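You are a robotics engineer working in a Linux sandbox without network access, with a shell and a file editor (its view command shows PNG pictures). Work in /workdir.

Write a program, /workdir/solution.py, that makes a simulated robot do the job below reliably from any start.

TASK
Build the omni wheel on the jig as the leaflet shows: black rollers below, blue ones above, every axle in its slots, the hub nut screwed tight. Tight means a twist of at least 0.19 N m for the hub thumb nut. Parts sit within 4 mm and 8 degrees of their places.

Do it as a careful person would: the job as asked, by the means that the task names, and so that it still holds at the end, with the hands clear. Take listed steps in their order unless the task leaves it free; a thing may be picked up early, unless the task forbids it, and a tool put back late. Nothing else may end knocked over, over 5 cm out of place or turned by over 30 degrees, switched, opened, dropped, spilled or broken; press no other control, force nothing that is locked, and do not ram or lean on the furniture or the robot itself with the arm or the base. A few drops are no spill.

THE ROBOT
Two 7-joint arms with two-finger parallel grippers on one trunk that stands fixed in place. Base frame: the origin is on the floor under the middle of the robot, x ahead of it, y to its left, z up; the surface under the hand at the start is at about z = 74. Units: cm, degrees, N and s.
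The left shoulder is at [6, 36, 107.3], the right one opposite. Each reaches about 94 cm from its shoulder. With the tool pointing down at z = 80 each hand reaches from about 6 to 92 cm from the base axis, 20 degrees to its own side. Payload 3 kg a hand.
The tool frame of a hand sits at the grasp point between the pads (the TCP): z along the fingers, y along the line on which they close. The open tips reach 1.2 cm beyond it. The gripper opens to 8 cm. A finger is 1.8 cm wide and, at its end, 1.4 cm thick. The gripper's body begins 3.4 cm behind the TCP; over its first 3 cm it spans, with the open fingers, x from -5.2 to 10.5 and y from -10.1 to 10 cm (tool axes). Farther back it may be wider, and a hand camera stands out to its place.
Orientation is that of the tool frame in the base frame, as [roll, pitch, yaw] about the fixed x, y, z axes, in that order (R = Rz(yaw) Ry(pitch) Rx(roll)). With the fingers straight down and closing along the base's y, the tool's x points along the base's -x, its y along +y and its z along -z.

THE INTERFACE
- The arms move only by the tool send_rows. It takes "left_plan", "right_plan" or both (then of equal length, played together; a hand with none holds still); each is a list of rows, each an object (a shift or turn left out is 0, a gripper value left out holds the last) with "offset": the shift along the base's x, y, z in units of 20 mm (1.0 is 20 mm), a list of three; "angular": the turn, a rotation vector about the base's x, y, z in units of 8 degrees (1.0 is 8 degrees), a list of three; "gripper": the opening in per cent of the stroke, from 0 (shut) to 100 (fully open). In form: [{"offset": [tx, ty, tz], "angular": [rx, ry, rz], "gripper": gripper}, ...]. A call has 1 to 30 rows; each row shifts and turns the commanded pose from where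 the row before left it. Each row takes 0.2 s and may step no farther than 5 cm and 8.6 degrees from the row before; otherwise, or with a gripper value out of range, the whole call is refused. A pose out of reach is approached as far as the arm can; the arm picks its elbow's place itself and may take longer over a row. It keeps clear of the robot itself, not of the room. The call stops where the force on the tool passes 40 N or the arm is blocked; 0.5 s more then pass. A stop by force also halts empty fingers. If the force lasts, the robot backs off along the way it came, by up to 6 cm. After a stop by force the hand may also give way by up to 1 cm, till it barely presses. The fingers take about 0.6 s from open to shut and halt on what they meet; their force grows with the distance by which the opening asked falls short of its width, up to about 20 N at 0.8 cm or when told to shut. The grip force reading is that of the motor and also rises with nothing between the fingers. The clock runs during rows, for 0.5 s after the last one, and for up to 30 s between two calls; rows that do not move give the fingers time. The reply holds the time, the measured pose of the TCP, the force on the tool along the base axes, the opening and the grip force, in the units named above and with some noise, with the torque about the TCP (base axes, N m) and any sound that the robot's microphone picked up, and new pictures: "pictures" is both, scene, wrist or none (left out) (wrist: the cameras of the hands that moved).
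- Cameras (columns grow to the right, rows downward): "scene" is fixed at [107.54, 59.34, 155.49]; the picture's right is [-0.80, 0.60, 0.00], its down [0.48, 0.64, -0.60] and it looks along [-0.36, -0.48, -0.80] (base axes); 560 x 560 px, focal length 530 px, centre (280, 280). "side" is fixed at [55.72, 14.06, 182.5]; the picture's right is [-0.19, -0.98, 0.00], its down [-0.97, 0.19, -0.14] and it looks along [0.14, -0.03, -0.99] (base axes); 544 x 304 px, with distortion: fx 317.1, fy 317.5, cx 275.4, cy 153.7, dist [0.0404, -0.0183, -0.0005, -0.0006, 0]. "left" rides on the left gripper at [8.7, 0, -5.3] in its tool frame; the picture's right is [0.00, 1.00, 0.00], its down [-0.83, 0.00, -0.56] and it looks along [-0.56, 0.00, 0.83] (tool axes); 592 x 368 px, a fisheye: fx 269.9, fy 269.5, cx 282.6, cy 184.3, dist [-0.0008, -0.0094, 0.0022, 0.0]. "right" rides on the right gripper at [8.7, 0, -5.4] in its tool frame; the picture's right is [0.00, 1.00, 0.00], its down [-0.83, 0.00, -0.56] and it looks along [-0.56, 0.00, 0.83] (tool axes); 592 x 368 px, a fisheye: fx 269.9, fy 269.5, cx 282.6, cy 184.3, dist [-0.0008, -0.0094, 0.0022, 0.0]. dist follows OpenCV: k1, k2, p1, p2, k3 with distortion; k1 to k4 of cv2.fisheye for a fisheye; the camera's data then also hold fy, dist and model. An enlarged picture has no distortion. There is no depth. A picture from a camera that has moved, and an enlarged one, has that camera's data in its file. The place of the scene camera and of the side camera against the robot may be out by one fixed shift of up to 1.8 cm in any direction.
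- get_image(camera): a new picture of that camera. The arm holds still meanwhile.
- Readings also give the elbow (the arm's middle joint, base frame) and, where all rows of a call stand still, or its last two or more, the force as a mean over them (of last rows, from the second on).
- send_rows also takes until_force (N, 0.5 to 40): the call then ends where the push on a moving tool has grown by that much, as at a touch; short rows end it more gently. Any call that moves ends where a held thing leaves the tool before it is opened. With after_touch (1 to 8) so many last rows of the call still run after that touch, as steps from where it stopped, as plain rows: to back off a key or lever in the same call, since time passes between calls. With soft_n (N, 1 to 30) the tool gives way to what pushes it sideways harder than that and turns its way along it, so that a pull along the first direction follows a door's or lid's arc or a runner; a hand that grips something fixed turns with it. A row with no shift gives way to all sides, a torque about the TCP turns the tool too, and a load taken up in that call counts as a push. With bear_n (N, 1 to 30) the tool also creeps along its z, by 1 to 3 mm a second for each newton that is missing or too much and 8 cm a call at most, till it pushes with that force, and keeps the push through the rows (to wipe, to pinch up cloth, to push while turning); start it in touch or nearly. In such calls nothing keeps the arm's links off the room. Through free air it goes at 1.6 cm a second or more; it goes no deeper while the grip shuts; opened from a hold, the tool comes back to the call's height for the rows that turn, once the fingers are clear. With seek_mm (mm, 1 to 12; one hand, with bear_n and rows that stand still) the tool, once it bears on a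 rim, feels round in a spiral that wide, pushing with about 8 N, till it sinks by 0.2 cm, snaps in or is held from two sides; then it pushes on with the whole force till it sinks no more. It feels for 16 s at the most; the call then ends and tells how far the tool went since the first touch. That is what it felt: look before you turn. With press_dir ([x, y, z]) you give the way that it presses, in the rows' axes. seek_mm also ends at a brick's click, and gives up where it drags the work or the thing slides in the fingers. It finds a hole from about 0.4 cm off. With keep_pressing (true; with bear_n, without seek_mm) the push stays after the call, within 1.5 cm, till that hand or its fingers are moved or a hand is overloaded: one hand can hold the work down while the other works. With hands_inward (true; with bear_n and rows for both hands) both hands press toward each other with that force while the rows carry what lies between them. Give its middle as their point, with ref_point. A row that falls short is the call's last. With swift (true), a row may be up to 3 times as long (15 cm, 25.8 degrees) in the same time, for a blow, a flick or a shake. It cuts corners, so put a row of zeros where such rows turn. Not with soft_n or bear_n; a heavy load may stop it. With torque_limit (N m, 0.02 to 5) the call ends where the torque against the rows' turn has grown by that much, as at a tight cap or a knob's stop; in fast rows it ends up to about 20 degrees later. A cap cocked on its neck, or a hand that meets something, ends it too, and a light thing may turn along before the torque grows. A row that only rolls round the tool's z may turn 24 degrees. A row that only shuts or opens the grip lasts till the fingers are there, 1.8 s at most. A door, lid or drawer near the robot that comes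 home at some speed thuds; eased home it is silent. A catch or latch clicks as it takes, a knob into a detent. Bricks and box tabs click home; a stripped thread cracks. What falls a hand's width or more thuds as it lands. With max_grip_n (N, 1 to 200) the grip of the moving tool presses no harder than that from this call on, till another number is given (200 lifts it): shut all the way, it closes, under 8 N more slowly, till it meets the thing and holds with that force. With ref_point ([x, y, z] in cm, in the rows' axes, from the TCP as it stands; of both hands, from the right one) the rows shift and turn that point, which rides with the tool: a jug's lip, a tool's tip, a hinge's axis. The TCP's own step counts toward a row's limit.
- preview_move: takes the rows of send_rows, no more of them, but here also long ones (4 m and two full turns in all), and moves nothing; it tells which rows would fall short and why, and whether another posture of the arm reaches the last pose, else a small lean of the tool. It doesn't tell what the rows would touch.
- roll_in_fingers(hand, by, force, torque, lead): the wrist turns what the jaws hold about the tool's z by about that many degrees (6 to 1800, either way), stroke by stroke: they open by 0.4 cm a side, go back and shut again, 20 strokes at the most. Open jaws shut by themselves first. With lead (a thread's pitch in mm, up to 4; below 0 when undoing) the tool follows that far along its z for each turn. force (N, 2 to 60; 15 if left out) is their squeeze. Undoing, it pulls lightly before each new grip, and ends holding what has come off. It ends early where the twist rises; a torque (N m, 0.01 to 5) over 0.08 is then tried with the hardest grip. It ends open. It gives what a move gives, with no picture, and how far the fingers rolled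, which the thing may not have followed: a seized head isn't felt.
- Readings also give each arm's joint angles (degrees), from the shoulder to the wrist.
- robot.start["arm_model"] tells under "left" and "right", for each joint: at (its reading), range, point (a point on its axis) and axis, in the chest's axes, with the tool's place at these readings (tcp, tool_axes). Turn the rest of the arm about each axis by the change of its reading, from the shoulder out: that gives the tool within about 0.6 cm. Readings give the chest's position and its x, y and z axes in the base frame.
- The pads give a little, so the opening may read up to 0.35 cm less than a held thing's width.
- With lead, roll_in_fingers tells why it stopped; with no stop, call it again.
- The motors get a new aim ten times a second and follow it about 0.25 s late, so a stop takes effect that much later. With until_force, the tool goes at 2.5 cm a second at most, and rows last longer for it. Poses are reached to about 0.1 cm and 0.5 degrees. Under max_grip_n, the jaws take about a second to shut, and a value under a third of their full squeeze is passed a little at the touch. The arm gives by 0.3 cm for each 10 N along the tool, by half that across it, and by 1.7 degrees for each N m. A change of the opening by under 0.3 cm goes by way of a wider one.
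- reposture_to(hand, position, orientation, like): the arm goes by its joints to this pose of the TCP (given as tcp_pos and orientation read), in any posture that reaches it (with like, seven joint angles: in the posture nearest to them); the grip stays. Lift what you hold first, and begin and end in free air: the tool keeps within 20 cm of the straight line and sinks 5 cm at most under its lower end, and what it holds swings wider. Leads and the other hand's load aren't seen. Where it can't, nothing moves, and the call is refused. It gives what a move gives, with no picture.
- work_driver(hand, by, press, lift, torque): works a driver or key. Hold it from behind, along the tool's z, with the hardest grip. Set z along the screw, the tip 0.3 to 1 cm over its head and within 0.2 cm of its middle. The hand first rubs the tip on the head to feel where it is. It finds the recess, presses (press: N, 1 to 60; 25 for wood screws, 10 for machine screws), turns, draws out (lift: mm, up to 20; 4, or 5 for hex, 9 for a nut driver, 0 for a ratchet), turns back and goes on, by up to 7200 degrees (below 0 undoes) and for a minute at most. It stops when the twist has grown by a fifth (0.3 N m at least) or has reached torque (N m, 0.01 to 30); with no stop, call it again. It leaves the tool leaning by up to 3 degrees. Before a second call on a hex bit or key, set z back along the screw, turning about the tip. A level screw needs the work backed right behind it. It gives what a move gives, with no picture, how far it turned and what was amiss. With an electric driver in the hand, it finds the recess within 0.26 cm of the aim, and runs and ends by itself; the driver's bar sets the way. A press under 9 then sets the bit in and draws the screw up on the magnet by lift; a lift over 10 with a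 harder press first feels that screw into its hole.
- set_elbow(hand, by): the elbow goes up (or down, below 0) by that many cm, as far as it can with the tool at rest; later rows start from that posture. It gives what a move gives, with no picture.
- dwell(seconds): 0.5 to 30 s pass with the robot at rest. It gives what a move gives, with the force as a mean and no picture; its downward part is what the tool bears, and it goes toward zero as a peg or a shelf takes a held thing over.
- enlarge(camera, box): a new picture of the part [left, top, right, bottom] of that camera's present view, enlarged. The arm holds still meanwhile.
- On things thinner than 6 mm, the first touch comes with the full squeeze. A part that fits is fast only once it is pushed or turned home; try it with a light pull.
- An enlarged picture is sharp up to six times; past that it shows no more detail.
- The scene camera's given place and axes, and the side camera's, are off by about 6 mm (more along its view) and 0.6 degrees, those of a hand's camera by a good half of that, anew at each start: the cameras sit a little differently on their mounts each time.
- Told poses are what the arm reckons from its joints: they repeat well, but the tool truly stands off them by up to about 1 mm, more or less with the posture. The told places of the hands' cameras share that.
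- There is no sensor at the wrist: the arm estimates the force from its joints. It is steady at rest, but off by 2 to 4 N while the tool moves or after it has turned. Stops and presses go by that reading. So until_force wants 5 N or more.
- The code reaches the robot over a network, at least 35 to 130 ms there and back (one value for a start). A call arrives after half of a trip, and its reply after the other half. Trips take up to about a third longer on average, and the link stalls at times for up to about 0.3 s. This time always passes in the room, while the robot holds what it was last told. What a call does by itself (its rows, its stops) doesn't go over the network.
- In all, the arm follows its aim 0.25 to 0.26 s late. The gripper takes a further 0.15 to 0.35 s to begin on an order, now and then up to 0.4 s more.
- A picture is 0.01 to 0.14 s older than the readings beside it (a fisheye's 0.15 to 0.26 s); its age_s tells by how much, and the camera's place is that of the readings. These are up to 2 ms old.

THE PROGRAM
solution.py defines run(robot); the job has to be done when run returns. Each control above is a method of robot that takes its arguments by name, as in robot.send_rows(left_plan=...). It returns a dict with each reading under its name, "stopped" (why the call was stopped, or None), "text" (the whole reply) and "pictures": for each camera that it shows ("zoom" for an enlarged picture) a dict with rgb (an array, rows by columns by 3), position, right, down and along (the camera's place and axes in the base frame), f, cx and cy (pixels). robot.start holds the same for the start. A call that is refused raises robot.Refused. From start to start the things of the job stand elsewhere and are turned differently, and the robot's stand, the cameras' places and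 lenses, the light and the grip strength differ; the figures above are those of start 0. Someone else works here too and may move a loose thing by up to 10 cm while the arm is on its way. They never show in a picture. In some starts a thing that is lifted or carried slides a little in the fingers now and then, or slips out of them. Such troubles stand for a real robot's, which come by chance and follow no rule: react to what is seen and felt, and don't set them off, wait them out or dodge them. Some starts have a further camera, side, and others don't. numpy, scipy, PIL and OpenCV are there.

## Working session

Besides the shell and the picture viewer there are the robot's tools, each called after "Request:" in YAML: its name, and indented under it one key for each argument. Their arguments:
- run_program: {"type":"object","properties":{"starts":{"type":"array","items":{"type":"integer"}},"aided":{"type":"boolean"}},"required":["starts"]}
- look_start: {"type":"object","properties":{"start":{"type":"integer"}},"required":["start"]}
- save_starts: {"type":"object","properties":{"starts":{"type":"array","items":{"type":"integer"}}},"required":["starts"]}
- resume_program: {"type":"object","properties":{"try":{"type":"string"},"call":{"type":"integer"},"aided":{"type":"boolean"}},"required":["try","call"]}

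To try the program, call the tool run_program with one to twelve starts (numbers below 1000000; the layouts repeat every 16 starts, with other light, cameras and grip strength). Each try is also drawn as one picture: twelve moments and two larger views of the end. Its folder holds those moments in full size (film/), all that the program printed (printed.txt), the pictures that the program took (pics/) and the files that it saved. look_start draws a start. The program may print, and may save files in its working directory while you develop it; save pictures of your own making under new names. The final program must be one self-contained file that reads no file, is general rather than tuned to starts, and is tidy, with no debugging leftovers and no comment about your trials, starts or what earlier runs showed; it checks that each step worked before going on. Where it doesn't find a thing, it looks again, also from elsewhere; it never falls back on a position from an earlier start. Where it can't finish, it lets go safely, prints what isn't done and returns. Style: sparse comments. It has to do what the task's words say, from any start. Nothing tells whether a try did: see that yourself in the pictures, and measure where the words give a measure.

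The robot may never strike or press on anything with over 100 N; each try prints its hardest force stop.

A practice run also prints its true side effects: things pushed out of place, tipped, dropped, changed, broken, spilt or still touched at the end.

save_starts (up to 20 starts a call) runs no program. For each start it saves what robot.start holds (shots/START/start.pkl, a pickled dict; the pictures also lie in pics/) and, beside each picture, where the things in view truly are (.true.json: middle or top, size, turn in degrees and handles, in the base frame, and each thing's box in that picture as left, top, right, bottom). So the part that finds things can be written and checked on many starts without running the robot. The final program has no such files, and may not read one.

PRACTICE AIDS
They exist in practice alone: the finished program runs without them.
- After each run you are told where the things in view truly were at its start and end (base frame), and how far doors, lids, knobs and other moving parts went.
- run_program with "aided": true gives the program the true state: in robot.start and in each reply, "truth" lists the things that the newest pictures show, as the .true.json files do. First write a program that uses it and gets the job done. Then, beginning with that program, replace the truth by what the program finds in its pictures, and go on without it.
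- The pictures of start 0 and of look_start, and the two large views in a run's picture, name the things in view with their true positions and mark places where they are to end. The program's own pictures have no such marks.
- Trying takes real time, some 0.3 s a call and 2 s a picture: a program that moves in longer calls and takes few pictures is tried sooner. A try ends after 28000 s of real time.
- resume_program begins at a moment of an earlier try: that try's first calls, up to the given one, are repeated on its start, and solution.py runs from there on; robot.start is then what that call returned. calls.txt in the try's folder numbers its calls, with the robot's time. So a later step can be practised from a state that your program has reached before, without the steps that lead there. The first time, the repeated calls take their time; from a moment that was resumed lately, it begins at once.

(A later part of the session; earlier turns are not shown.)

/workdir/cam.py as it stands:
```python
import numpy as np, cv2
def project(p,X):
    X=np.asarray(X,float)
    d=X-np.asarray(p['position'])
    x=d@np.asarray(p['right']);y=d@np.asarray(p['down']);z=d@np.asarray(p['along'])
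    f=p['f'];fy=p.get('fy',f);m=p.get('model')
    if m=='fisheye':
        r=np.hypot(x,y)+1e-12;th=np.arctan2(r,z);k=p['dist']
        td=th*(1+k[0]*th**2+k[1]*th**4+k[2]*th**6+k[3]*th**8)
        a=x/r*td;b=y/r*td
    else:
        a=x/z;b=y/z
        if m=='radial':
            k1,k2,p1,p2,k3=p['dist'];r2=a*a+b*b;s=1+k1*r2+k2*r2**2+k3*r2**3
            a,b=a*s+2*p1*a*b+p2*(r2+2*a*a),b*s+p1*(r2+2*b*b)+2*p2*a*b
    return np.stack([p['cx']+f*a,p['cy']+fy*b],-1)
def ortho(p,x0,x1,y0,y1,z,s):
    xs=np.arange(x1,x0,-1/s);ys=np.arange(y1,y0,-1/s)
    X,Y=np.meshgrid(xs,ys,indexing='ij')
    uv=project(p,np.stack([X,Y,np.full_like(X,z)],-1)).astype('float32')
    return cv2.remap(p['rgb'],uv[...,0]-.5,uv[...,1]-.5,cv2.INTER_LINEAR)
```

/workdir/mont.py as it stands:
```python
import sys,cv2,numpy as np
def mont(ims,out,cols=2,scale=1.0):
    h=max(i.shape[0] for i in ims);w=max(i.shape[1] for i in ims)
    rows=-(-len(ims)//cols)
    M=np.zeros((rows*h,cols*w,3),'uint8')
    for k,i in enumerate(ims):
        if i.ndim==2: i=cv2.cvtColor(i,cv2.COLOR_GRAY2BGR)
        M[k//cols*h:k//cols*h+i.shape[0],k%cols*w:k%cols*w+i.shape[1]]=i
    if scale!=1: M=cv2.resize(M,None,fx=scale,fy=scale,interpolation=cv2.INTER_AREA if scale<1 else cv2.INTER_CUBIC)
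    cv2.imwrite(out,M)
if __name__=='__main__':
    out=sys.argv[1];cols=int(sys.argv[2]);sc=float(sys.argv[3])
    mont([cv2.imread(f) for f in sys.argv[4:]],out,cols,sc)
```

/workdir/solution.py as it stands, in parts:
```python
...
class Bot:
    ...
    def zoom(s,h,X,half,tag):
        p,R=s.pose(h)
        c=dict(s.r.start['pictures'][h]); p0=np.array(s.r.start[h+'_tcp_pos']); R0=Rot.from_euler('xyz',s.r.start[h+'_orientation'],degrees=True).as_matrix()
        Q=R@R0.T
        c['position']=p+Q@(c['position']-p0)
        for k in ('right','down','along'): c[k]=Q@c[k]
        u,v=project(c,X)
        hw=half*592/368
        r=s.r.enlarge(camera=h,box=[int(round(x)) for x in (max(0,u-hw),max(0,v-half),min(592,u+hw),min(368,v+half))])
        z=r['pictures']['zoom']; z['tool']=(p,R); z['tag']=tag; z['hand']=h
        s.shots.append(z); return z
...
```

```bash
cd /workdir; cat o1.py; python3 - <<'E'
import pickle,numpy as np,cv2
from cam import ortho
from mont import mont
ims=[]
for k in range(16):
    s=pickle.load(open(f'shots/{k}/start.pkl','rb'))
    im=ortho(s['pictures']['scene'],52,106,-60,66,75,4.5)[:,:,::-1].copy()
    cv2.putText(im,str(k),(5,20),0,.7,(0,0,255),2)
    ims.append(im)
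mont(ims,'v/a.png',3)
E
```

```text
import pickle,numpy as np,cv2
from cam import *
from mont import mont
S=pickle.load(open('runs/005_start5/shots.pkl','rb'))
def grid(z,c,yaw,h,half,s):
    g=np.arange(-half,half,1/s)
    U,V=np.meshgrid(g,-g)
    a=np.radians(yaw)
    X=np.stack([c[0]+U*np.cos(a)-V*np.sin(a),c[1]+U*np.sin(a)+V*np.cos(a),0*U+h],-1)
    uv=project(z,X).astype('float32')
    im=cv2.remap(z['rgb'],uv[...,0]-.5,uv[...,1]-.5,cv2.INTER_CUBIC)[:,:,::-1].copy()
    ov=im.copy()
    for k in range(-int(half),int(half)+1):
        q=int(round((k+half)*s))
        cv2.line(ov,(q,0),(q,9999),(255,255,0),1);cv2.line(ov,(0,q),(9999,q),(255,255,0),1)
    im=cv2.addWeighted(im,.7,ov,.3,0)
    for k in range(-int(half),int(half)+1):
        q=int(round((k+half)*s))
        cv2.putText(im,str(k),(q,12),0,.4,(0,0,0));cv2.putText(im,str(-k),(0,q),0,.4,(0,0,0))
    return im
if __name__=='__main__':
    T=lambda t:[z for z in S if z['tag']==t]
    mont([grid(T('red')[4],(74.6,18.1),174,75.4,8,40),grid(T('white')[4],(75.6,-11.3),11,76.5,8,40),grid(T('yel')[4],(78.2,36.6),100,74.6,8,40),grid(T('jig')[4],(77,4),0,75.5,8,40)],'v/a.png')
    mont([z['rgb'][:,:,::-1] for z in [T('red')[3],T('white')[3],T('yel')[3],T('jig')[3],T('nut')[3],T('rack')[4]]],'v/b.png')
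```

View /workdir/v/a.png

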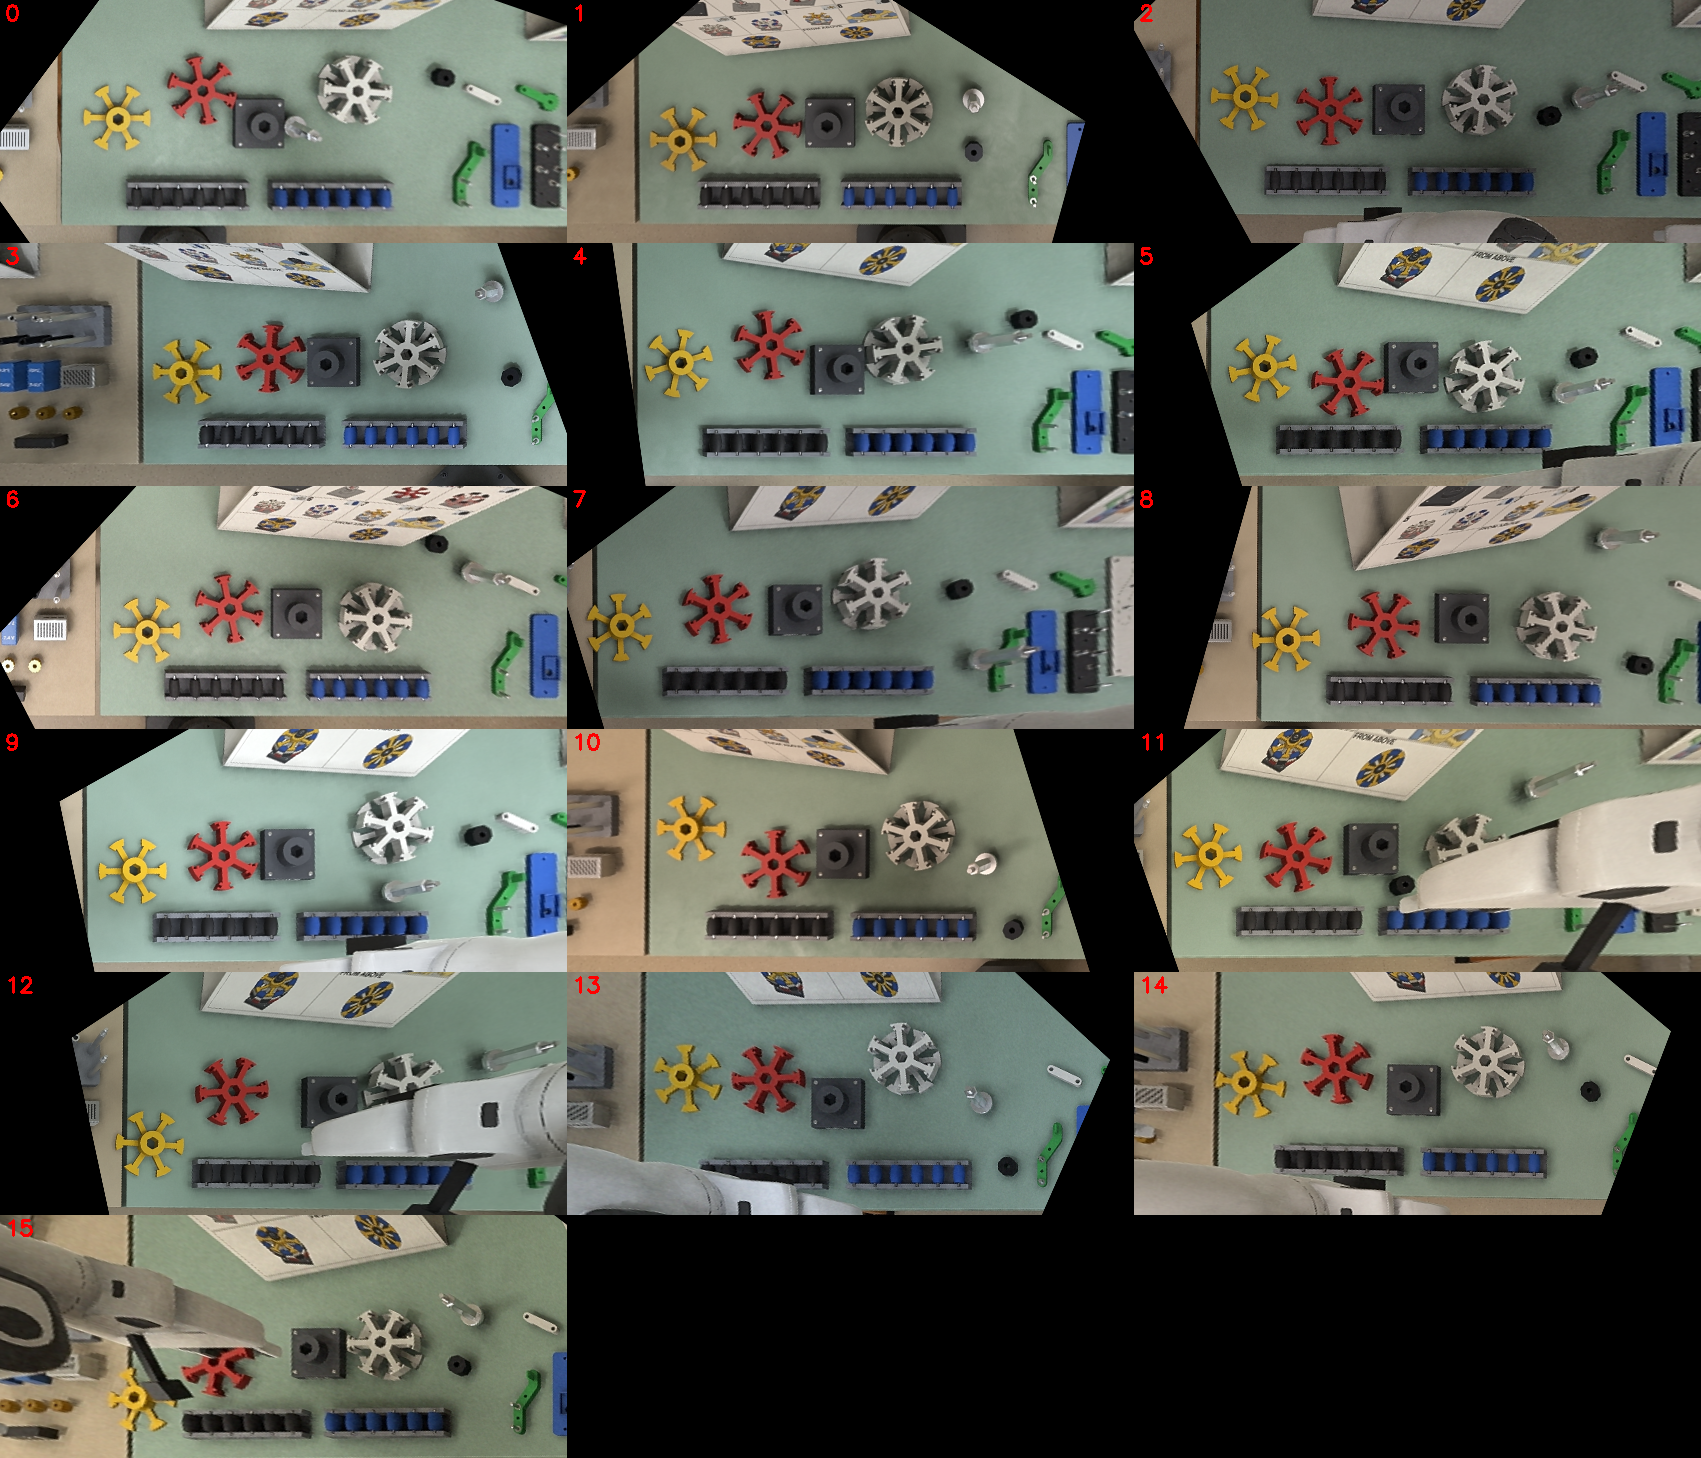

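```bash
cd /workdir; python3 - <<'E'
import pickle,numpy as np,cv2
from mont import mont
S=pickle.load(open('runs/005_start5/shots.pkl','rb'))
T=lambda t:[z for z in S if z['tag']==t]
print([(z['tag'],round(z['f'])) for z in S])
mont([z['rgb'][:,:,::-1] for z in [T('rack')[0],T('rack')[4],T('bluerack')[1],T('nut')[3],T('hub')[0],T('finger')[0]]],'v/a.png',3)
E
cat d3.py d4.py
```

```text
[('red', 734), ('red', 734), ('red', 730), ('red', 729), ('red', 733), ('yel', 730), ('yel', 730), ('yel', 730), ('yel', 734), ('yel', 729), ('jig', 814), ('jig', 815), ('jig', 815), ('jig', 814), ('jig', 815), ('rack', 1034), ('rack', 1026), ('rack', 1033), ('rack', 1033), ('rack', 1026), ('white', 730), ('white', 734), ('white', 730), ('white', 733), ('white', 734), ('nut', 1835), ('nut', 1835), ('nut', 1835), ('nut', 1835), ('nut', 1813), ('hub', 1246), ('hub', 1234), ('hub', 1246), ('hub', 1246), ('hub', 1246), ('bluerack', 1034), ('bluerack', 1032), ('bluerack', 1033), ('bluerack', 1032), ('bluerack', 1026), ('finger', 387), ('finger', 529), ('finger', 753), ('finger', 1167), ('finger', 387), ('finger', 532), ('finger', 752), ('finger', 1157)]
from dims import *
import o1
S=pickle.load(open('runs/005_start5/shots.pkl','rb'))
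T=lambda t:[z for z in S if z['tag']==t]
heL=np.array([-0.125,-0.187,0.519,-0.4,0.153,0.204,-0.143])
heR=np.array([-0.159,-0.059,-0.476,0.374,-0.098,0.184,-0.03])
C=lambda z,he:{**cam_of(z,he,np.zeros(6)),'rgb':z['rgb']}
ims=[o1.grid(C(T('rack')[3],heL),(62,13.1),0,75.6,4,75),o1.grid(C(T('rack')[0],heL),(62,13.1),0,76.05,4,75),o1.grid(C(T('bluerack')[3],heR),(62,-5.1),0,75.6,4,75),o1.grid(C(T('nut')[4],heR),(79.5,-33),0,75.8,4,75)]
mont(ims,'v/a.png',2)
mont([z['rgb'][:,:,::-1] for z in T('finger')[:4]],'v/b.png',2)
print([(z['f'],z['cx'],z['cy']) for z in T('finger')])
from dims import *
import dims
S=pickle.load(open('runs/005_start5/shots.pkl','rb'))
def lobed(d):
    P=[]
    for k in range(8):
        for a,r in ((-22.5,d['nv']),(-14,d['nm']),(-5.6,d['nr']),(5.6,d['nr']),(14,d['nm'])): P.append(turn2(np.array([r,0]),45*k+a))
    return np.array(P)
old=dims.layers
def rail(d,pk):
    L,a,b=d['rl'],d['ra'],d['rb2']
    P=[[b,-L],[b,L],[a,L]]
    if pk:
        for y in 4.6*(2.5-np.arange(6)): P+=[[a,y+d['rw']],[d['rd'],y+d['rw']],[d['rd'],y-d['rw']],[a,y-d['rw']]]
    P=np.array(P+[[a,-L]]); return [P,-P]
def layers(name,d):
    if name=='nut': return [(0,d['nh'],[lobed(d),ring(d['nb'],16)])]
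    if name in('rack','bluerack'): return [(0,d['rf'],[np.array([[1,1],[-1,1],[-1,-1],[1,-1]])*[d['rb2'],d['rl']]]),(d['rf'],d['rz'],rail(d,0)),(d['rz'],d['rh'],rail(d,1))]
    return old(name,d)
dims.layers=layers; Shape.res=.033
D.update(nr=2.1,nm=2.0,nv=1.96,nh=1.8,nb=.65,xi=6.125,xo=6.675,rl=13.3,ra=2.05,rb2=3.03,rw=.34,rd=2.7,rf=.3,rz=1.35,rh=2.05)
heR=np.array([-0.159,-0.059,-0.476,0.374,-0.098,0.184,-0.03])
x,ims=run(S,{'white':[75.58,-11.4,74,0,0,10.8],'nut':[79.8,-33.4,74,0,0,0],'bluerack':[62,-12.05,74,0,0,0]},'nr nm nv nh nb rl ra rb2 rw rd rf rz rh'.split(),he0=heR)
mont([ims[i] for i in (5,8,10,11,13,14)],'v/b.png',3,.75)
```

View /workdir/v/a.png

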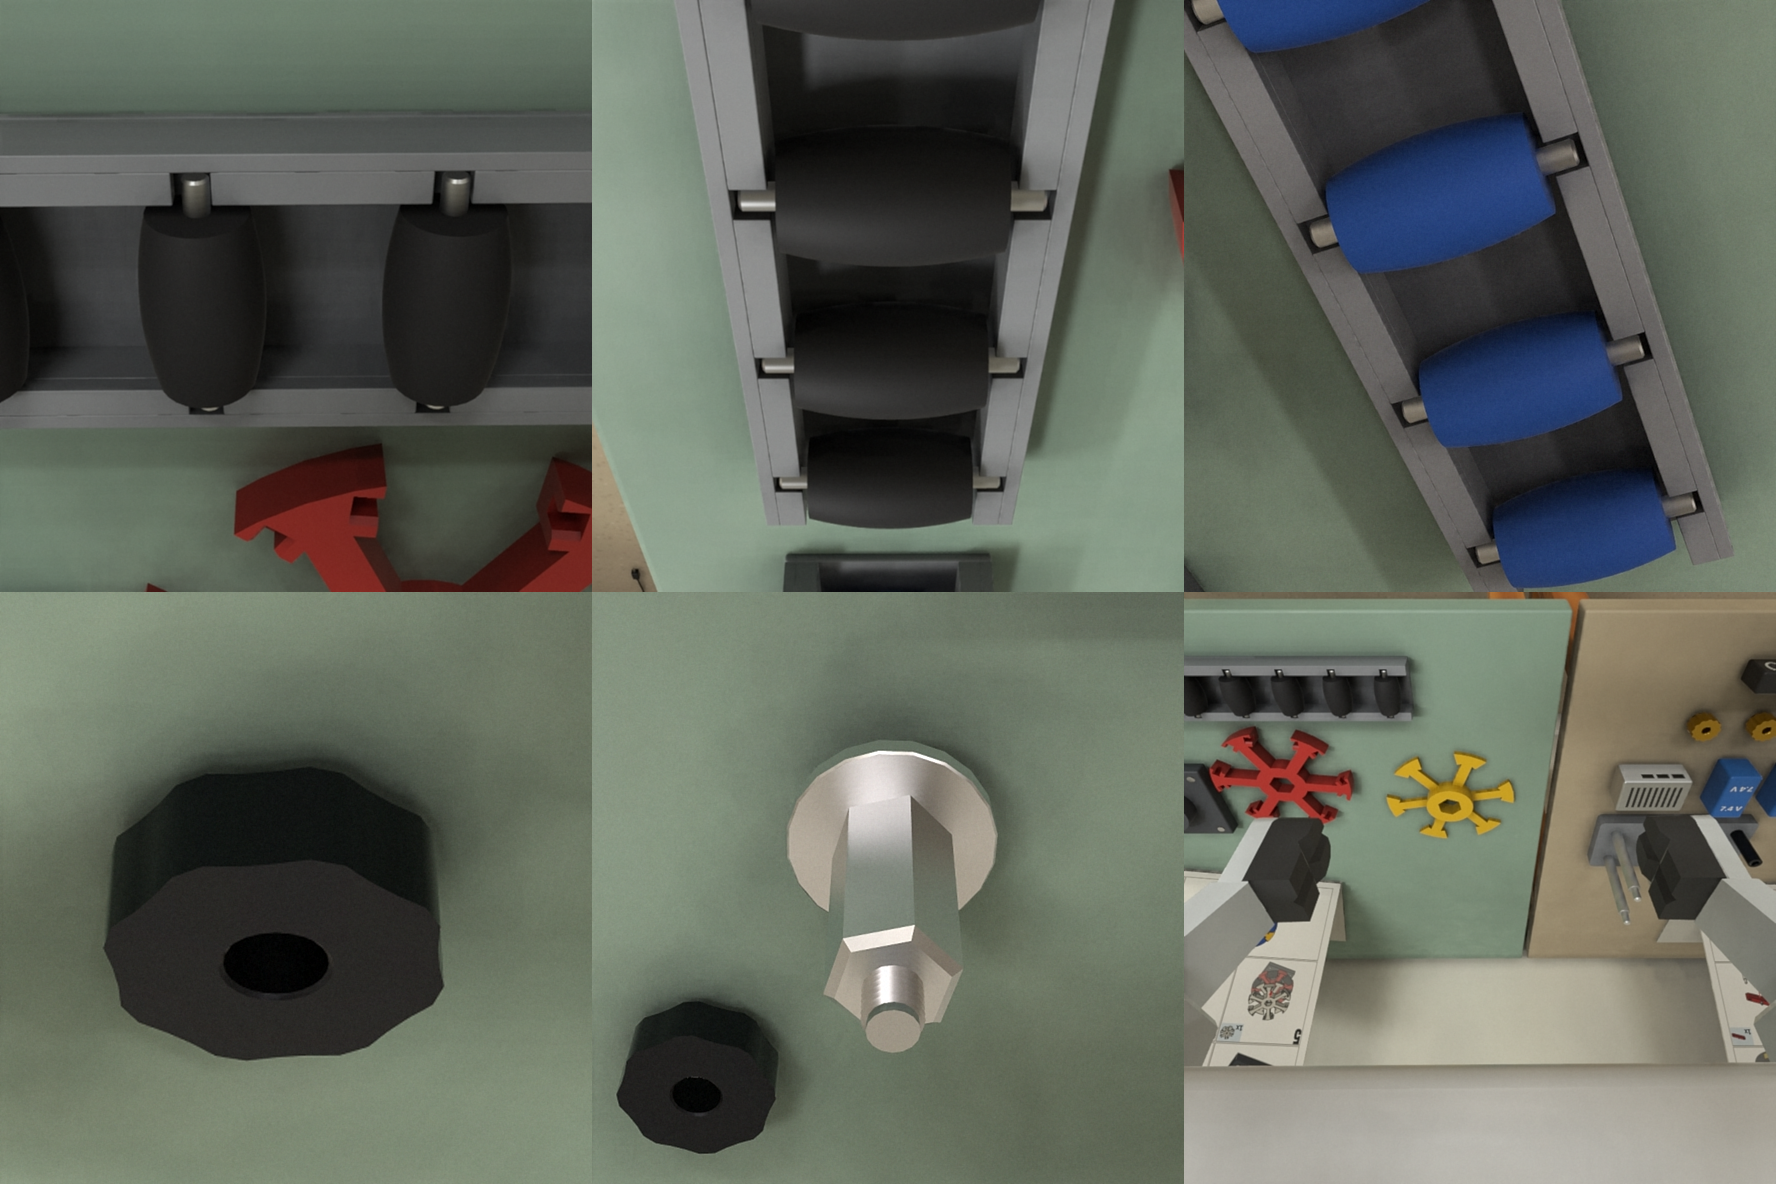

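```bash
mkdir -p /workdir/src && cd /workdir/src && cat > a_geometry.py <<'E'
"""Builds the omni wheel on its jig: hub, red plate, black rollers, white plate, blue rollers, cover, nut.

Every part is found by fitting a model of its edges to wrist pictures. Grasps and paths are
chosen against the same models. Lengths are in cm, angles in degrees, poses are 4 x 4 matrices.
"""
import itertools

import cv2
import numpy as np
from numpy.linalg import inv, norm
from scipy.spatial import cKDTree
from scipy.spatial.transform import Rotation

TABLE = 74.0
HANDS = ("left", "right")


class Trouble(Exception):
    """A step did not go as planned."""


# ---------------------------------------------------------------- poses

def rigid(shift=(0, 0, 0), turn=(0, 0, 0)):
    pose = np.eye(4)
    pose[:3, :3] = Rotation.from_rotvec(np.radians(turn)).as_matrix()
    pose[:3, 3] = shift
    return pose


def spin(angle):
    return rigid(turn=(0, 0, angle))


def up(height):
    return rigid((0, 0, height))


def apply(pose, points):
    return points @ pose[:3, :3].T + pose[:3, 3]


def turn_of(pose):
    return np.degrees(Rotation.from_matrix(pose[:3, :3]).as_rotvec())


def yaw_of(pose):
    return np.degrees(np.arctan2(pose[1, 0], pose[0, 0]))


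def tilt_of(pose):
    return np.degrees(np.arccos(np.clip(pose[2, 2], -1, 1)))


def wrap(angle, period=360):
    return (angle + period / 2) % period - period / 2


def unit(v):
    return v / (norm(v, axis=-1, keepdims=True) + 1e-12)


def thin(points, count):
    return points[np.linspace(0, len(points) - 1, min(count, len(points))).astype(int)]


def crossing(start, end, low, high):
    """Where, from 0 to 1, each segment enters and leaves a box."""
    step = end - start + 1e-9
    a, b = (low - start) / step, (high - start) / step
    return np.maximum(np.minimum(a, b).max(-1), 0), np.minimum(np.maximum(a, b).min(-1), 1)


# ---------------------------------------------------------------- shapes

def polar(radius, angle):
    angle = np.radians(angle)
    return np.stack([radius * np.cos(angle), radius * np.sin(angle)], -1)


def circle(radius, corners=48, start=0):
    return polar(radius, start + np.arange(corners) * 360 / corners)


def hexagon(across, start=30):
    return circle(across / np.sqrt(3), 6, start)


def repeated(half, count, start=0):
    """An outline of `count` equal sectors, from the half of one that lies above the x axis."""
    half = np.array(half, float)
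    sector = np.vstack([half[::-1] * [1, -1], half])
    return np.vstack([sector @ spin(start + k * 360 / count)[:2, :2].T for k in range(count)])


def spokes(start=0, pocket=0):
    """Six spokes with a roller's gap at `start`, and axle pockets of that half width."""
    notch = [(6.4 - pocket, 2), (6.4 - pocket, 2.7), (6.4 + pocket, 2.7), (6.4 + pocket, 2)]
    half = [*polar(2.7, np.array([5.7, 17.2])), (5.6, 2.54), (5.6, 2)]
    return repeated(half + (notch if pocket else []) + [*polar(7.5, np.array([15.47, 21.3, 27.1]))], 6, start)


def rails(pockets):
    rail = [(3.05, -13.28), (3.05, 13.28), (2.07, 13.28)]
    for y in RACK_PLACES[::-1] if pockets else ():
        rail += [(2.07, y + .34), (2.715, y + .34), (2.715, y - .34), (2.07, y - .34)]
    rail = np.array(rail + [(2.07, -13.28)])
    return rail, -rail


class Shape:
    def survey(self, points):
        """Keeps the bounds, points on the faces that look up, and a cloud for clearance checks."""
        self.low, self.high = points.min(0) - .02, points.max(0) + .02
        self.middle = (self.low + self.high) / 2
        self.radius = norm(points[:, :2], axis=1).max()
        pitch = min(.5, self.radius / 8)
        grid = np.mgrid[self.low[0]:self.high[0]:pitch, self.low[1]:self.high[1]:pitch, self.high[2]:self.low[2]:-.05]
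        grid = np.moveaxis(grid, 0, -1).reshape(-1, grid.shape[-1], 3)
        solid = self.inside(grid)
        self.tops = grid[np.arange(len(grid)), solid.argmax(1)][solid.any(1)]
        points = np.vstack([points, self.tops])
        self.cloud = points[np.unique(np.round(points / .3), axis=0, return_index=True)[1]]

    def hides(self, points, eye):
        enter, leave = crossing(points, eye, self.low, self.high)
        near = np.flatnonzero(enter < leave)
        share = enter[near, None] + (leave - enter)[near, None] * np.linspace(.1, 1, 36) ** 1.6
        hidden = np.zeros(len(points), bool)
        hidden[near] = self.inside(points[near, None] + share[..., None] * (eye - points[near, None])).any(1)
        return hidden


class Stack(Shape):
    """Extruded outlines on top of each other; a layer is its top height and its outlines."""
    CELL = .025

    def __init__(self, period, step, *layers):
        self.period = period
        self.levels = np.array([0] + [layer[0] for layer in layers])
        self.half = (np.abs(np.vstack([o for layer in layers for o in layer[1:]])).max(0) / self.CELL).astype(int) + 3
        self.solid = np.zeros((len(layers) + 2, *(2 * self.half[::-1] + 1)), np.uint8)
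        edges = []
        for k, (top, *outlines) in enumerate(layers):
            cv2.fillPoly(self.solid[k + 1], [np.int32((o / self.CELL + self.half) * 16 + .5) for o in outlines], 1, shift=4)
            for outline in outlines:
                edges += self.trace(outline, self.levels[k], top, step)
        points, along = np.array(edges)[:, :3], np.array(edges)[:, 3:]
        upright = along[:, 2] > 0
        first = np.where(upright[:, None], [1, 0, 0], [0, 0, 1])
        around = np.einsum("kc,cnd->nkd", circle(1, 12, 15), np.array([first, np.cross(along, first)]))
        filled = self.inside(points[:, None] + .07 * around)
        crease = (filled.sum(1) >= 1) & (filled.sum(1) <= 4 + upright)
        self.creases = points[crease], along[crease], -unit((around * filled[..., None]).sum(1))[crease]
        self.survey(points[crease])

    @staticmethod
    def trace(outline, bottom, top, step):
        edges = []
        for before, corner, after in zip(np.roll(outline, 1, 0), outline, np.roll(outline, -1, 0)):
            side = after - corner
            count = max(1, round(norm(side) / step))
            edges += [(*(corner + side * (k + .5) / count), z, *unit(side), 0) for k in range(count) for z in (bottom, top)]
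            if unit(side) @ unit(corner - before) < .8:
                count = int((top - bottom) / step)
                edges += [(*corner, bottom + (top - bottom) * (k + .5) / count, 0, 0, 1) for k in range(count)]
        return edges

    def inside(self, points):
        cell = np.clip(points[..., :2] / self.CELL + self.half + .5, 0, 2 * self.half).astype(int)
        return self.solid[np.searchsorted(self.levels, points[..., 2]), cell[..., 1], cell[..., 0]] > 0

    def edges(self, eye):
        return self.creases


class Barrel(Shape):
    """A roller with its axle along x."""
    period = 180
    END, AXLE, PIN, BELLY, TAPER = 1.92, 2.6, .25, 1.15, .2 / 1.92 ** 2

    def __init__(self):
        x, angle = np.mgrid[-self.AXLE:self.AXLE:21j, 0:360:20].reshape(2, -1)
        self.survey(np.c_[x, polar(self.girth(x), angle)])

    def girth(self, x):
        return np.where(abs(x) <= self.END, self.BELLY - self.TAPER * x ** 2, self.PIN)

    def inside(self, points):
        return (abs(points[..., 0]) < self.AXLE) & (norm(points[..., 1:], axis=-1) < self.girth(points[..., 0]))

    def edges(self, eye):
        found = []
        for end, count in ((self.END, 40), (self.AXLE, 14)):
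            rim = circle(1, count)
            for sign in (-1, 1):
                x = np.full(count, sign * end)
                found.append((np.c_[x, rim * self.girth(end)], np.c_[0 * x, -rim[:, 1], rim[:, 0]], unit(np.c_[x / end, rim])))
        for x in (np.linspace(-1.8, 1.8, 26), np.linspace(2.05, 2.45, 4), -np.linspace(2.05, 2.45, 4)):
            girth, slope = self.girth(x), np.where(abs(x) < self.END, -2 * self.TAPER * x, 0)
            cosine = (girth + slope * (eye[0] - x)) / norm(eye[1:])
            for sign in (-1, 1):
                out = polar(1, np.degrees(np.arctan2(eye[2], eye[1]) + sign * np.arccos(np.clip(cosine, -1, 1))))
                outline = np.c_[x, out * girth[:, None]]
                found.append([part[abs(cosine) < .9] for part in (outline, unit(np.gradient(outline, axis=0)), np.c_[0 * x, out])])
        return [np.vstack(part) for part in zip(*found)]


RACK_PLACES = 4.6 * (np.arange(6) - 2.5)
BORE = hexagon(2.45)
BOLTS = [circle(.41, 10) + corner for corner in circle(6.22, 4, 45)]
JIG = Stack(90, .3, (1.3, circle(7.78, 4, 45)), (1.47, circle(3), hexagon(2.46, 0), *BOLTS),
            (2.85, circle(3), hexagon(2.46, 0)), (3, circle(3), hexagon(2.77, 0)))
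RACK = Stack(180, .3, (.32, circle(np.sqrt(2), 4, 45) * [3.05, 13.28]), (1.34, *rails(False)), (2, *rails(True)))
HUB = Stack(60, .2, (1.6, hexagon(2.4)), (2.1, circle(2.38)), (7.2, hexagon(2.4)), (7.4, hexagon(2)), (8.7, circle(.5, 16)))
RED = Stack(60, .3, (.7, spokes(), BORE), (1.25, spokes(0, .275), BORE), (1.4, spokes(0, .425), BORE))
WHITE = Stack(60, .3, (.5, spokes(), BORE), (1.1, circle(2.7), BORE), (1.8, spokes(30), BORE),
              (2.35, spokes(30, .275), BORE), (2.5, spokes(30, .425), BORE))
COVER = Stack(60, .3, (.5, spokes(30), BORE), (1.5, circle(2.7), BORE))
KNOB = repeated(polar(np.array([2.1, 2, 1.96]), np.array([5.6, 14, 21.5])), 8)
NUT = Stack(45, .15, (1.8, KNOB, circle(.65, 20)))
ROLLER = Barrel()


class Thing:
    def __init__(self, name, shape, colour, pose=None):
        self.name, self.shape, self.colour, self.pose = name, shape, colour, pose

    def cloud(self):
        return apply(self.pose, self.shape.cloud)

    def centre(self):
        return apply(self.pose, self.shape.middle)


def gripper_boxes(width):
    """Low and high corners in the tool frame: fingers and palm first, then what stands behind them."""
    a = width / 2
    finger = [(-.9, a, -.6, .9, a + 1.45, 1.2), (-1.05, a, -2, 1.05, a + 2, -.6), (-1.05, a, -3.4, 1.05, a + 2.6, -2)]
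    boxes = finger + [(x0, -y1, z0, x1, -y0, z1) for x0, y0, z0, x1, y1, z1 in finger]
    boxes += [(-2.1, -10.1, -5, 2.1, 10.1, -3.4), (-3.2, -10.1, -10.4, 3.2, 10.1, -5), (-5.2, -1.7, -8.2, -2.6, 1.7, -4.5),
              (7.2, -1.5, -8.4, 10.6, 1.5, -4.9), (2.7, -1.5, -10, 8, 1.5, -6.5), (-4.6, -9, -24, 4.6, 9, -10.4)]
    return np.array(boxes).reshape(-1, 2, 3)

E
cat > b_vision.py <<'E'

# ---------------------------------------------------------------- vision

LYING = (1, 1, .1, .4, .4, 6)


class View:
    """An undistorted wrist picture with the pose of its camera."""

    def __init__(self, picture, mount, tool, width):
        self.told = np.eye(4)
        self.told[:3, :3] = Rotation.from_matrix(np.c_[picture["right"], picture["down"], picture["along"]]).as_matrix()
        self.told[:3, 3] = picture["position"]
        self.eye = self.told @ mount
        self.focal, self.middle = picture["f"], np.array([picture["cx"], picture["cy"]]) - .5
        self.tool, self.width = tool, width
        self.rgb = np.float32(picture["rgb"])
        self.size = np.array(self.rgb.shape[1::-1])
        self.tone = cv2.GaussianBlur(16 * np.sqrt(self.rgb + 6), (0, 0), .9)
        dx, dy = (cv2.Sobel(self.tone, -1, *order) / 8 for order in ((1, 0), (0, 1)))
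        xx, yy, xy = (dx * dx).sum(2), (dy * dy).sum(2), (dx * dy).sum(2)
        self.noise = max(np.median(xx + yy), .3)
        self.grain = np.dstack([xx - yy, 2 * xy]) / (xx + yy + 12 * self.noise)[..., None]

    def project(self, points):
        local = (points - self.eye[:3, 3]) @ self.eye[:3, :3]
        return self.middle + self.focal * local[..., :2] / np.maximum(local[..., 2:], .1)

    def scale(self, point):
        """Pixels to a cm at that point."""
        return self.focal / max((point - self.eye[:3, 3]) @ self.eye[:3, 2], 1)

    def shows(self, pixels):
        return ((pixels > 3) & (pixels < self.size - 4)).all(-1)

    def pick(self, image, pixels):
        cell = np.clip(pixels + .5, 0, self.size - 1).astype(int)
        values = image[cell[..., 1], cell[..., 0]]
        values[~self.shows(pixels)] = 0
        return values

    def clear(self, points, things):
        """Which points are in the picture and behind neither the gripper nor one of the things."""
        seen = self.shows(self.project(points))
        local, eye = apply(inv(self.tool), points), apply(inv(self.tool), self.eye[:3, 3])
        for low, high in gripper_boxes(self.width)[:8]:
            enter, leave = crossing(local, eye, low - .12, high + .12)
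            seen &= enter >= leave
        for thing in things:
            back = inv(thing.pose)
            seen[seen] = ~thing.shape.hides(apply(back, points[seen]), apply(back, self.eye[:3, 3]))
        return seen

    def edges(self, thing, others):
        """Points and directions of the thing's edges that this view should show, in its own frame."""
        points, along, out = thing.shape.edges(apply(inv(thing.pose), self.eye[:3, 3]))
        seen = self.clear(apply(thing.pose, points + .04 * out), [thing] + [o for o in others if o is not thing])
        return points[seen], along[seen]

    def measure(self, points, along, reach):
        """For each edge point: the edge's normal in the picture, how far off a real edge lies, and its weight."""
        pixels = self.project(points)
        tangent = unit(self.project(points + .01 * along) - pixels)
        normal = np.c_[-tangent[:, 1], tangent[:, 0]]
        steps = np.arange(-round(reach) - 2, round(reach) + 2.1, .5)
        profile = 0
        for side in (-2, 0, 2):
            line = np.float32(pixels[:, None] + normal[:, None] * steps[:, None] + tangent[:, None] * side)
            profile = profile + cv2.remap(self.tone, line, None, cv2.INTER_LINEAR, borderMode=cv2.BORDER_REPLICATE) / 3
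        slope, steps = norm(profile[:, 4:] - profile[:, :-4], axis=2) / 2, steps[3:-3]
        peak = (slope[:, 1:-1] >= slope[:, :-2]) & (slope[:, 1:-1] > slope[:, 2:])
        merit = peak * np.minimum(slope[:, 1:-1], 15) ** .7 * np.exp(-(steps / reach) ** 2)
        best, rows = merit.argmax(1), np.arange(len(points))
        a, b, c = (slope[rows, best + k] for k in range(3))
        offset = steps[best] + .25 * (a - c) / np.minimum(a - 2 * b + c, -1e-6)
        return normal, offset, peak.any(1) * np.clip((b / np.sqrt(self.noise) - 1.2) / 4, 0, 1)

    def leverage(self, points, normal, frame):
        """How the points move along their normals as they shift and turn in `frame`."""
        local = apply(inv(self.eye), points)
        pull = np.c_[normal, -(normal * local[:, :2]).sum(1) / local[:, 2]] * self.focal / local[:, 2:]
        pull = pull @ self.eye[:3, :3].T @ frame[:3, :3]
        return np.c_[pull, np.radians(np.cross(apply(inv(frame), points), pull))]

    def match(self, thing, others):
        """The share of the thing's edges that the picture bears out."""
        points, along = self.edges(thing, others)
        if len(points) < 25:
            return 0
        _, offset, weight = self.measure(apply(thing.pose, points), along @ thing.pose[:3, :3].T, 4)
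        slack = np.clip(.035 * self.scale(thing.centre()), .8, 2.5)
        return np.mean(np.minimum(3 * weight, 1) * (abs(offset) < slack))

    def seek(self, thing, others, frame, span):
        """Moves the thing to where its edges suit best, trying shifts and turns in `frame` up to `span`."""
        points, along = self.edges(thing, others)
        if len(points) < 25:
            return 0
        pose = inv(frame) @ thing.pose
        points, along = apply(pose, thin(points, 220)), thin(along, 220) @ pose[:3, :3].T
        arm = np.percentile(norm(points, axis=1), 80)
        spans = np.r_[span[:3], np.radians(span[3:]) * arm]
        step = max(spans[:3].max() / 6, .12)
        tries = [np.linspace(-s, s, 2 * n + 1) if n else [0] for s, n in zip(span, np.round(spans / step).astype(int))]
        shifts = np.array(list(itertools.product(*tries[:3])))
        grain = cv2.GaussianBlur(self.grain, (0, 0), max(.45 * step * self.scale(thing.centre()), .8))
        best = -1, None
        for turn in itertools.product(*tries[3:]):
            turned = frame @ rigid(turn=turn)
            at = apply(turned, points)
            x, y = unit(self.project(at + .01 * along @ turned[:3, :3].T) - self.project(at)).T
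            pixels = self.project(at + (shifts @ frame[:3, :3].T)[:, None])
            score = (self.pick(grain, pixels) * np.c_[y * y - x * x, -2 * x * y]).sum(2).mean(1)
            if score.max() > best[0]:
                best = score.max(), rigid(shifts[score.argmax()], turn)
        thing.pose = frame @ best[1] @ pose
        return best[0]


def fit(views, spreads, others, reaches=(.3, .2, .12, .08, .08), mount=None):
    """Fits poses to the views' edges. `spreads` gives each thing a frame and how far it may be off in it.

    With `mount`, the camera's place on the hand is fitted too and returned.
    """
    things, starts = list(spreads), [thing.pose for thing in spreads]
    sigma = [spreads[thing][1] for thing in things]
    if mount is not None:
        sigma += [(.4, .4, .4, .5, .5, .5)] + [(.04,) * 6] * len(views)
    prior = 1 / np.ravel(sigma) ** 2
    state, count, edges = np.zeros((len(sigma), 6)), len(things), {}
    for turn, reach in enumerate(reaches):
        hessian, gradient = np.diag(prior), -prior * state.ravel()
        for (v, view), (k, thing) in itertools.product(enumerate(views), enumerate(things)):
            if turn % 3 == 0:
                edges[v, k] = view.edges(thing, others)
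            points, along = edges[v, k]
            if len(points) < 10:
                continue
            points = apply(thing.pose, points)
            pixels = np.clip(reach * view.scale(thing.centre()), 2.5, 24)
            normal, offset, weight = view.measure(points, along @ thing.pose[:3, :3].T, pixels)
            weight = weight / (1 + (offset / (.3 * pixels)) ** 2) ** 2 / (.5 * pixels) ** 2
            rows = np.zeros((len(points), len(sigma), 6))
            rows[:, k] = view.leverage(points, normal, spreads[thing][0])
            if mount is not None:
                rows[:, count] = rows[:, count + 1 + v] = -view.leverage(points, normal, view.eye)
            rows = rows.reshape(len(points), -1)
            hessian += rows.T @ (rows * weight[:, None])
            gradient += rows.T @ (weight * offset)
        state += np.linalg.solve(hessian, gradient).reshape(-1, 6)
        moves = [rigid(x[:3], x[3:]) for x in state]
        for thing, start, move in zip(things, starts, moves):
            thing.pose = spreads[thing][0] @ move @ inv(spreads[thing][0]) @ start
        if mount is not None:
            for view, move in zip(views, moves[count + 1:]):
                view.eye = view.told @ mount @ moves[count] @ move
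    return None if mount is None else mount @ moves[count]

E
cat > c_arms.py <<'E'

# ---------------------------------------------------------------- arms

DOWN = rigid(turn=(0, 180, 0))


class Arm:
    """One arm: what it can reach, its moves and its camera."""
    SPAN, WRIST, CRANK = 71.93, 20.7, 8.8

    def __init__(self, robot, name):
        self.robot, self.name = robot, name
        self.side = 1 if name == "left" else -1
        start = robot.start
        self.shoulder = np.array(start["chest position"]) + start["arm_model"][name]["point"][0]
        self.read(start)
        self.aim = self.pose
        lens = start["pictures"][name]
        self.lens = lens["f"], np.array([lens["cx"], lens["cy"]])
        self.camera = inv(self.pose) @ View(lens, np.eye(4), self.pose, 8).told
        self.mount = np.eye(4)
        self.held, self.grasp = None, None

    def read(self, reply):
        self.pose = rigid(reply[self.name + "_tcp_pos"])
        self.pose[:3, :3] = Rotation.from_euler("xyz", reply[self.name + "_orientation"], degrees=True).as_matrix()
        self.width = reply[self.name + "_grip_width"]
        self.force = np.array(reply[self.name + "_force"])
        self.torque = np.array(reply[self.name + "_ft_torque"])

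    def attitude(self, pose):
        """Place, lean and roll of a tool pose; the roll is counted from the middle of the last joint's range."""
        axis = np.cross((0, 0, -1), pose[:3, 2])
        lean = unit(axis) * tilt_of(pose @ DOWN)
        heading = self.heading(pose[:3, 3])
        return np.r_[pose[:3, 3], lean[:2], wrap(yaw_of(rigid(turn=-lean) @ pose @ DOWN) - heading)]

    def heading(self, place):
        way = place - self.shoulder
        return np.degrees(np.arctan2(way[1], way[0])) - 45 * self.side

    def posed(self, attitude):
        return rigid(attitude[:3], (*attitude[3:5], 0)) @ spin(attitude[5] + self.heading(attitude[:3])) @ DOWN

    def slack(self, pose):
        """How much farther the arm could stretch at that pose."""
        way = pose[:3, 3] - self.WRIST * pose[:3, 2] - self.shoulder
        along = way @ pose[:3, 2]
        return self.SPAN - np.hypot(along, norm(way - along * pose[:3, 2]) - self.CRANK)

    def reaches(self, pose, margin=.6):
        return self.slack(pose) > margin and abs(self.attitude(pose)[5]) < 145

    def between(self, start, end, step, turn=7.5, ease=True):
        a, b = self.attitude(start), self.attitude(end)
        swing = abs(b[5] + self.heading(b[:3]) - a[5] - self.heading(a[:3])) + norm(b[3:5] - a[3:5])
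        count = int(np.ceil(max(norm(b[:3] - a[:3]) / step, swing / turn, .01)))
        paces = np.r_[.3, np.ones(count), .5, .2] if ease and count > 1 else np.ones(count)
        return [self.posed(a + (b - a) * share) for share in np.cumsum(paces) / paces.sum()]

    def rows(self, poses):
        steps = zip([self.aim] + poses, poses)
        return [{"offset": list((b[:3, 3] - a[:3, 3]) / 2), "angular": list(turn_of(b @ inv(a)) / 8)} for a, b in steps]

    def follow(self, poses, width=None, **options):
        """Sends the tool through the poses, one a row. Returns why it was stopped, if it was."""
        for k in range(0, len(poses), 30):
            rows = self.rows(poses[k:k + 30])
            for row in rows if width is not None else ():
                row["gripper"] = float(np.clip(width / .08, 0, 100))
            reply = self.robot.send_rows(**{self.name + "_plan": rows}, **options)
            self.read(reply)
            self.aim = self.pose if reply["stopped"] else poses[k:k + 30][-1]
            if reply["stopped"]:
                return reply["stopped"]
        return None

    def move(self, *goals, step=4, width=None, rest=0, **options):
        poses = [self.aim]
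        for goal in goals:
            poses += self.between(poses[-1], goal, step)
        return self.follow(poses[1:] + poses[-1:] * rest, width, **options)

    def looking_at(self, point, distance, roll=0, lean=(0, 0, 0)):
        """The tool pose from which the camera sees the point straight ahead."""
        pose = rigid(turn=lean) @ spin(roll) @ DOWN
        return rigid(point - apply(pose @ self.camera, np.array([0, 0, distance]))) @ pose

    def look(self, points, margin=1.15):
        """An enlarged picture that takes in the points."""
        local = apply(inv(self.pose @ self.camera @ self.mount), np.asarray(points))
        flat = np.clip(local[:, :2] / np.maximum(local[:, 2:], 1), -1.3, 1.3)
        middle, half = (flat.max(0) + flat.min(0)) / 2, max(np.ptp(flat, axis=0).max() / 2 * margin, .2)
        ends = middle + [(-half, 0), (half, 0)]
        ends = self.lens[1] + self.lens[0] * unit(ends) * np.arctan(norm(ends, axis=1))[:, None]
        row = np.clip(ends[:, 1].mean(), 10, 358)
        box = np.clip(ends[0, 0], 0, 560), row - 10, np.clip(ends[1, 0], 32, 592), row + 10
        picture = self.robot.enlarge(camera=self.name, box=[int(x) for x in box])["pictures"]["zoom"]
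        return View(picture, self.mount, self.pose, self.width)

E
cat > ../build.py <<'E'
import sys,glob
parts=sorted(glob.glob('/workdir/src/[a-y]_*.py'))
txt=''.join(open(p).read() for p in parts).rstrip()+'\n'
open('/workdir/core.py','w').write(txt)
for t in sys.argv[1:]: txt+='\n\n'+open(t).read()
open('/workdir/solution.py','w').write(txt)
print(len(txt.splitlines()),'lines')
E
mkdir -p ../dev; cat > ../dev/collect.py <<'E'
import pickle
LOG=[]
_init=View.__init__
def _rec(self,picture,mount,tool,width):
    _init(self,picture,mount,tool,width); self.picture=picture
View.__init__=_rec
def keep(v,tag,arm): LOG.append(dict(tag=tag,hand=arm.name,picture=v.picture,tool=v.tool,width=v.width)); print(tag,arm.name,round(v.focal),v.middle.round(),arm.pose[:3,3],(arm.pose[:3,3]-arm.aim[:3,3]).round(2))
def run(robot):
    arms=[Arm(robot,n) for n in HANDS]
    T=robot.start['truth']
    if isinstance(T,dict): T=T['things']
    park=lambda a: rigid((45,38*a.side,104))@DOWN
    for a in arms: a.move(park(a))
    for a in arms:
        for y in (36,10):
            print(a.move(rigid((62,y*a.side,100))@DOWN,rest=2))
            keep(a.look([(x,y*a.side+d,74) for x in (58,98) for d in (-22,22)],1.0),'survey',a)
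        c=np.mean([t['centre'] for t in T if t['name']==('black roller' if a.side>0 else 'blue roller')],0)
        print(c)
        h=a.heading(c)+45*a.side
        for roll,lean in ((h+70*a.side,(0,0,0)),(h,(0,20,0)),(h-70*a.side,(0,0,0)),(h-160*a.side,(0,-20,0))):
            g=a.looking_at(c+(3,0,0),24,roll,lean)
            print(a.move(g,rest=2),a.slack(g),a.attitude(g).round())
            keep(a.look(c+np.array([(0,13,0),(0,-13,0),(14,0,0),(-4,0,0)]),1.0),'cal',a)
        a.move(park(a))
    pickle.dump(LOG,open('log.pkl','wb'))
E
cd ..; python3 build.py dev/collect.py; time python3 -c "
import core
for n in 'JIG RACK HUB RED WHITE COVER NUT ROLLER'.split():
    s=getattr(core,n); print(n,len(s.edges(core.np.array([3,3,10.]))[0]),len(s.cloud),len(s.tops),s.radius)
import pickle
class R: start=pickle.load(open('shots/0/start.pkl','rb'))
for n in core.HANDS:
    a=core.Arm(R,n); print(a.camera.round(3),a.attitude(a.pose),(a.posed(a.attitude(a.pose))-a.pose).round(4).max())
"
```

```text
529 lines
JIG 460 857 484 7.78
RACK 778 1262 636 13.62574401638311
HUB 532 439 203 2.3761792024776205
RED 984 1044 274 7.5
WHITE 1644 1692 512 7.500000000000001
COVER 804 903 268 7.500000000000001
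NUT 232 224 170 2.0944378876688514
ROLLER 176 304 79 2.6119915773217954
[[-0.000e+00 -8.260e-01 -5.640e-01  8.750e+00]
 [ 1.000e+00 -0.000e+00 -0.000e+00  5.000e-03]
 [ 0.000e+00 -5.640e-01  8.260e-01 -5.425e+00]
 [ 0.000e+00  0.000e+00  0.000e+00  1.000e+00]] [4.62900000e+01 2.52300000e+01 1.00540000e+02 1.74532836e-04
 9.99998476e-02 5.98827543e+01] 0.0
[[ 1.00e-03 -8.26e-01 -5.63e-01  8.74e+00]
 [ 1.00e+00  1.00e-03  0.00e+00  2.50e-02]
 [ 0.00e+00 -5.63e-01  8.26e-01 -5.38e+00]
 [ 0.00e+00  0.00e+00  0.00e+00  1.00e+00]] [ 55.72       -10.76        99.36        -0.           0.
 -72.00978697] 0.0
real	0m0.988s
user	0m0.945s
sys	0m0.094s
```

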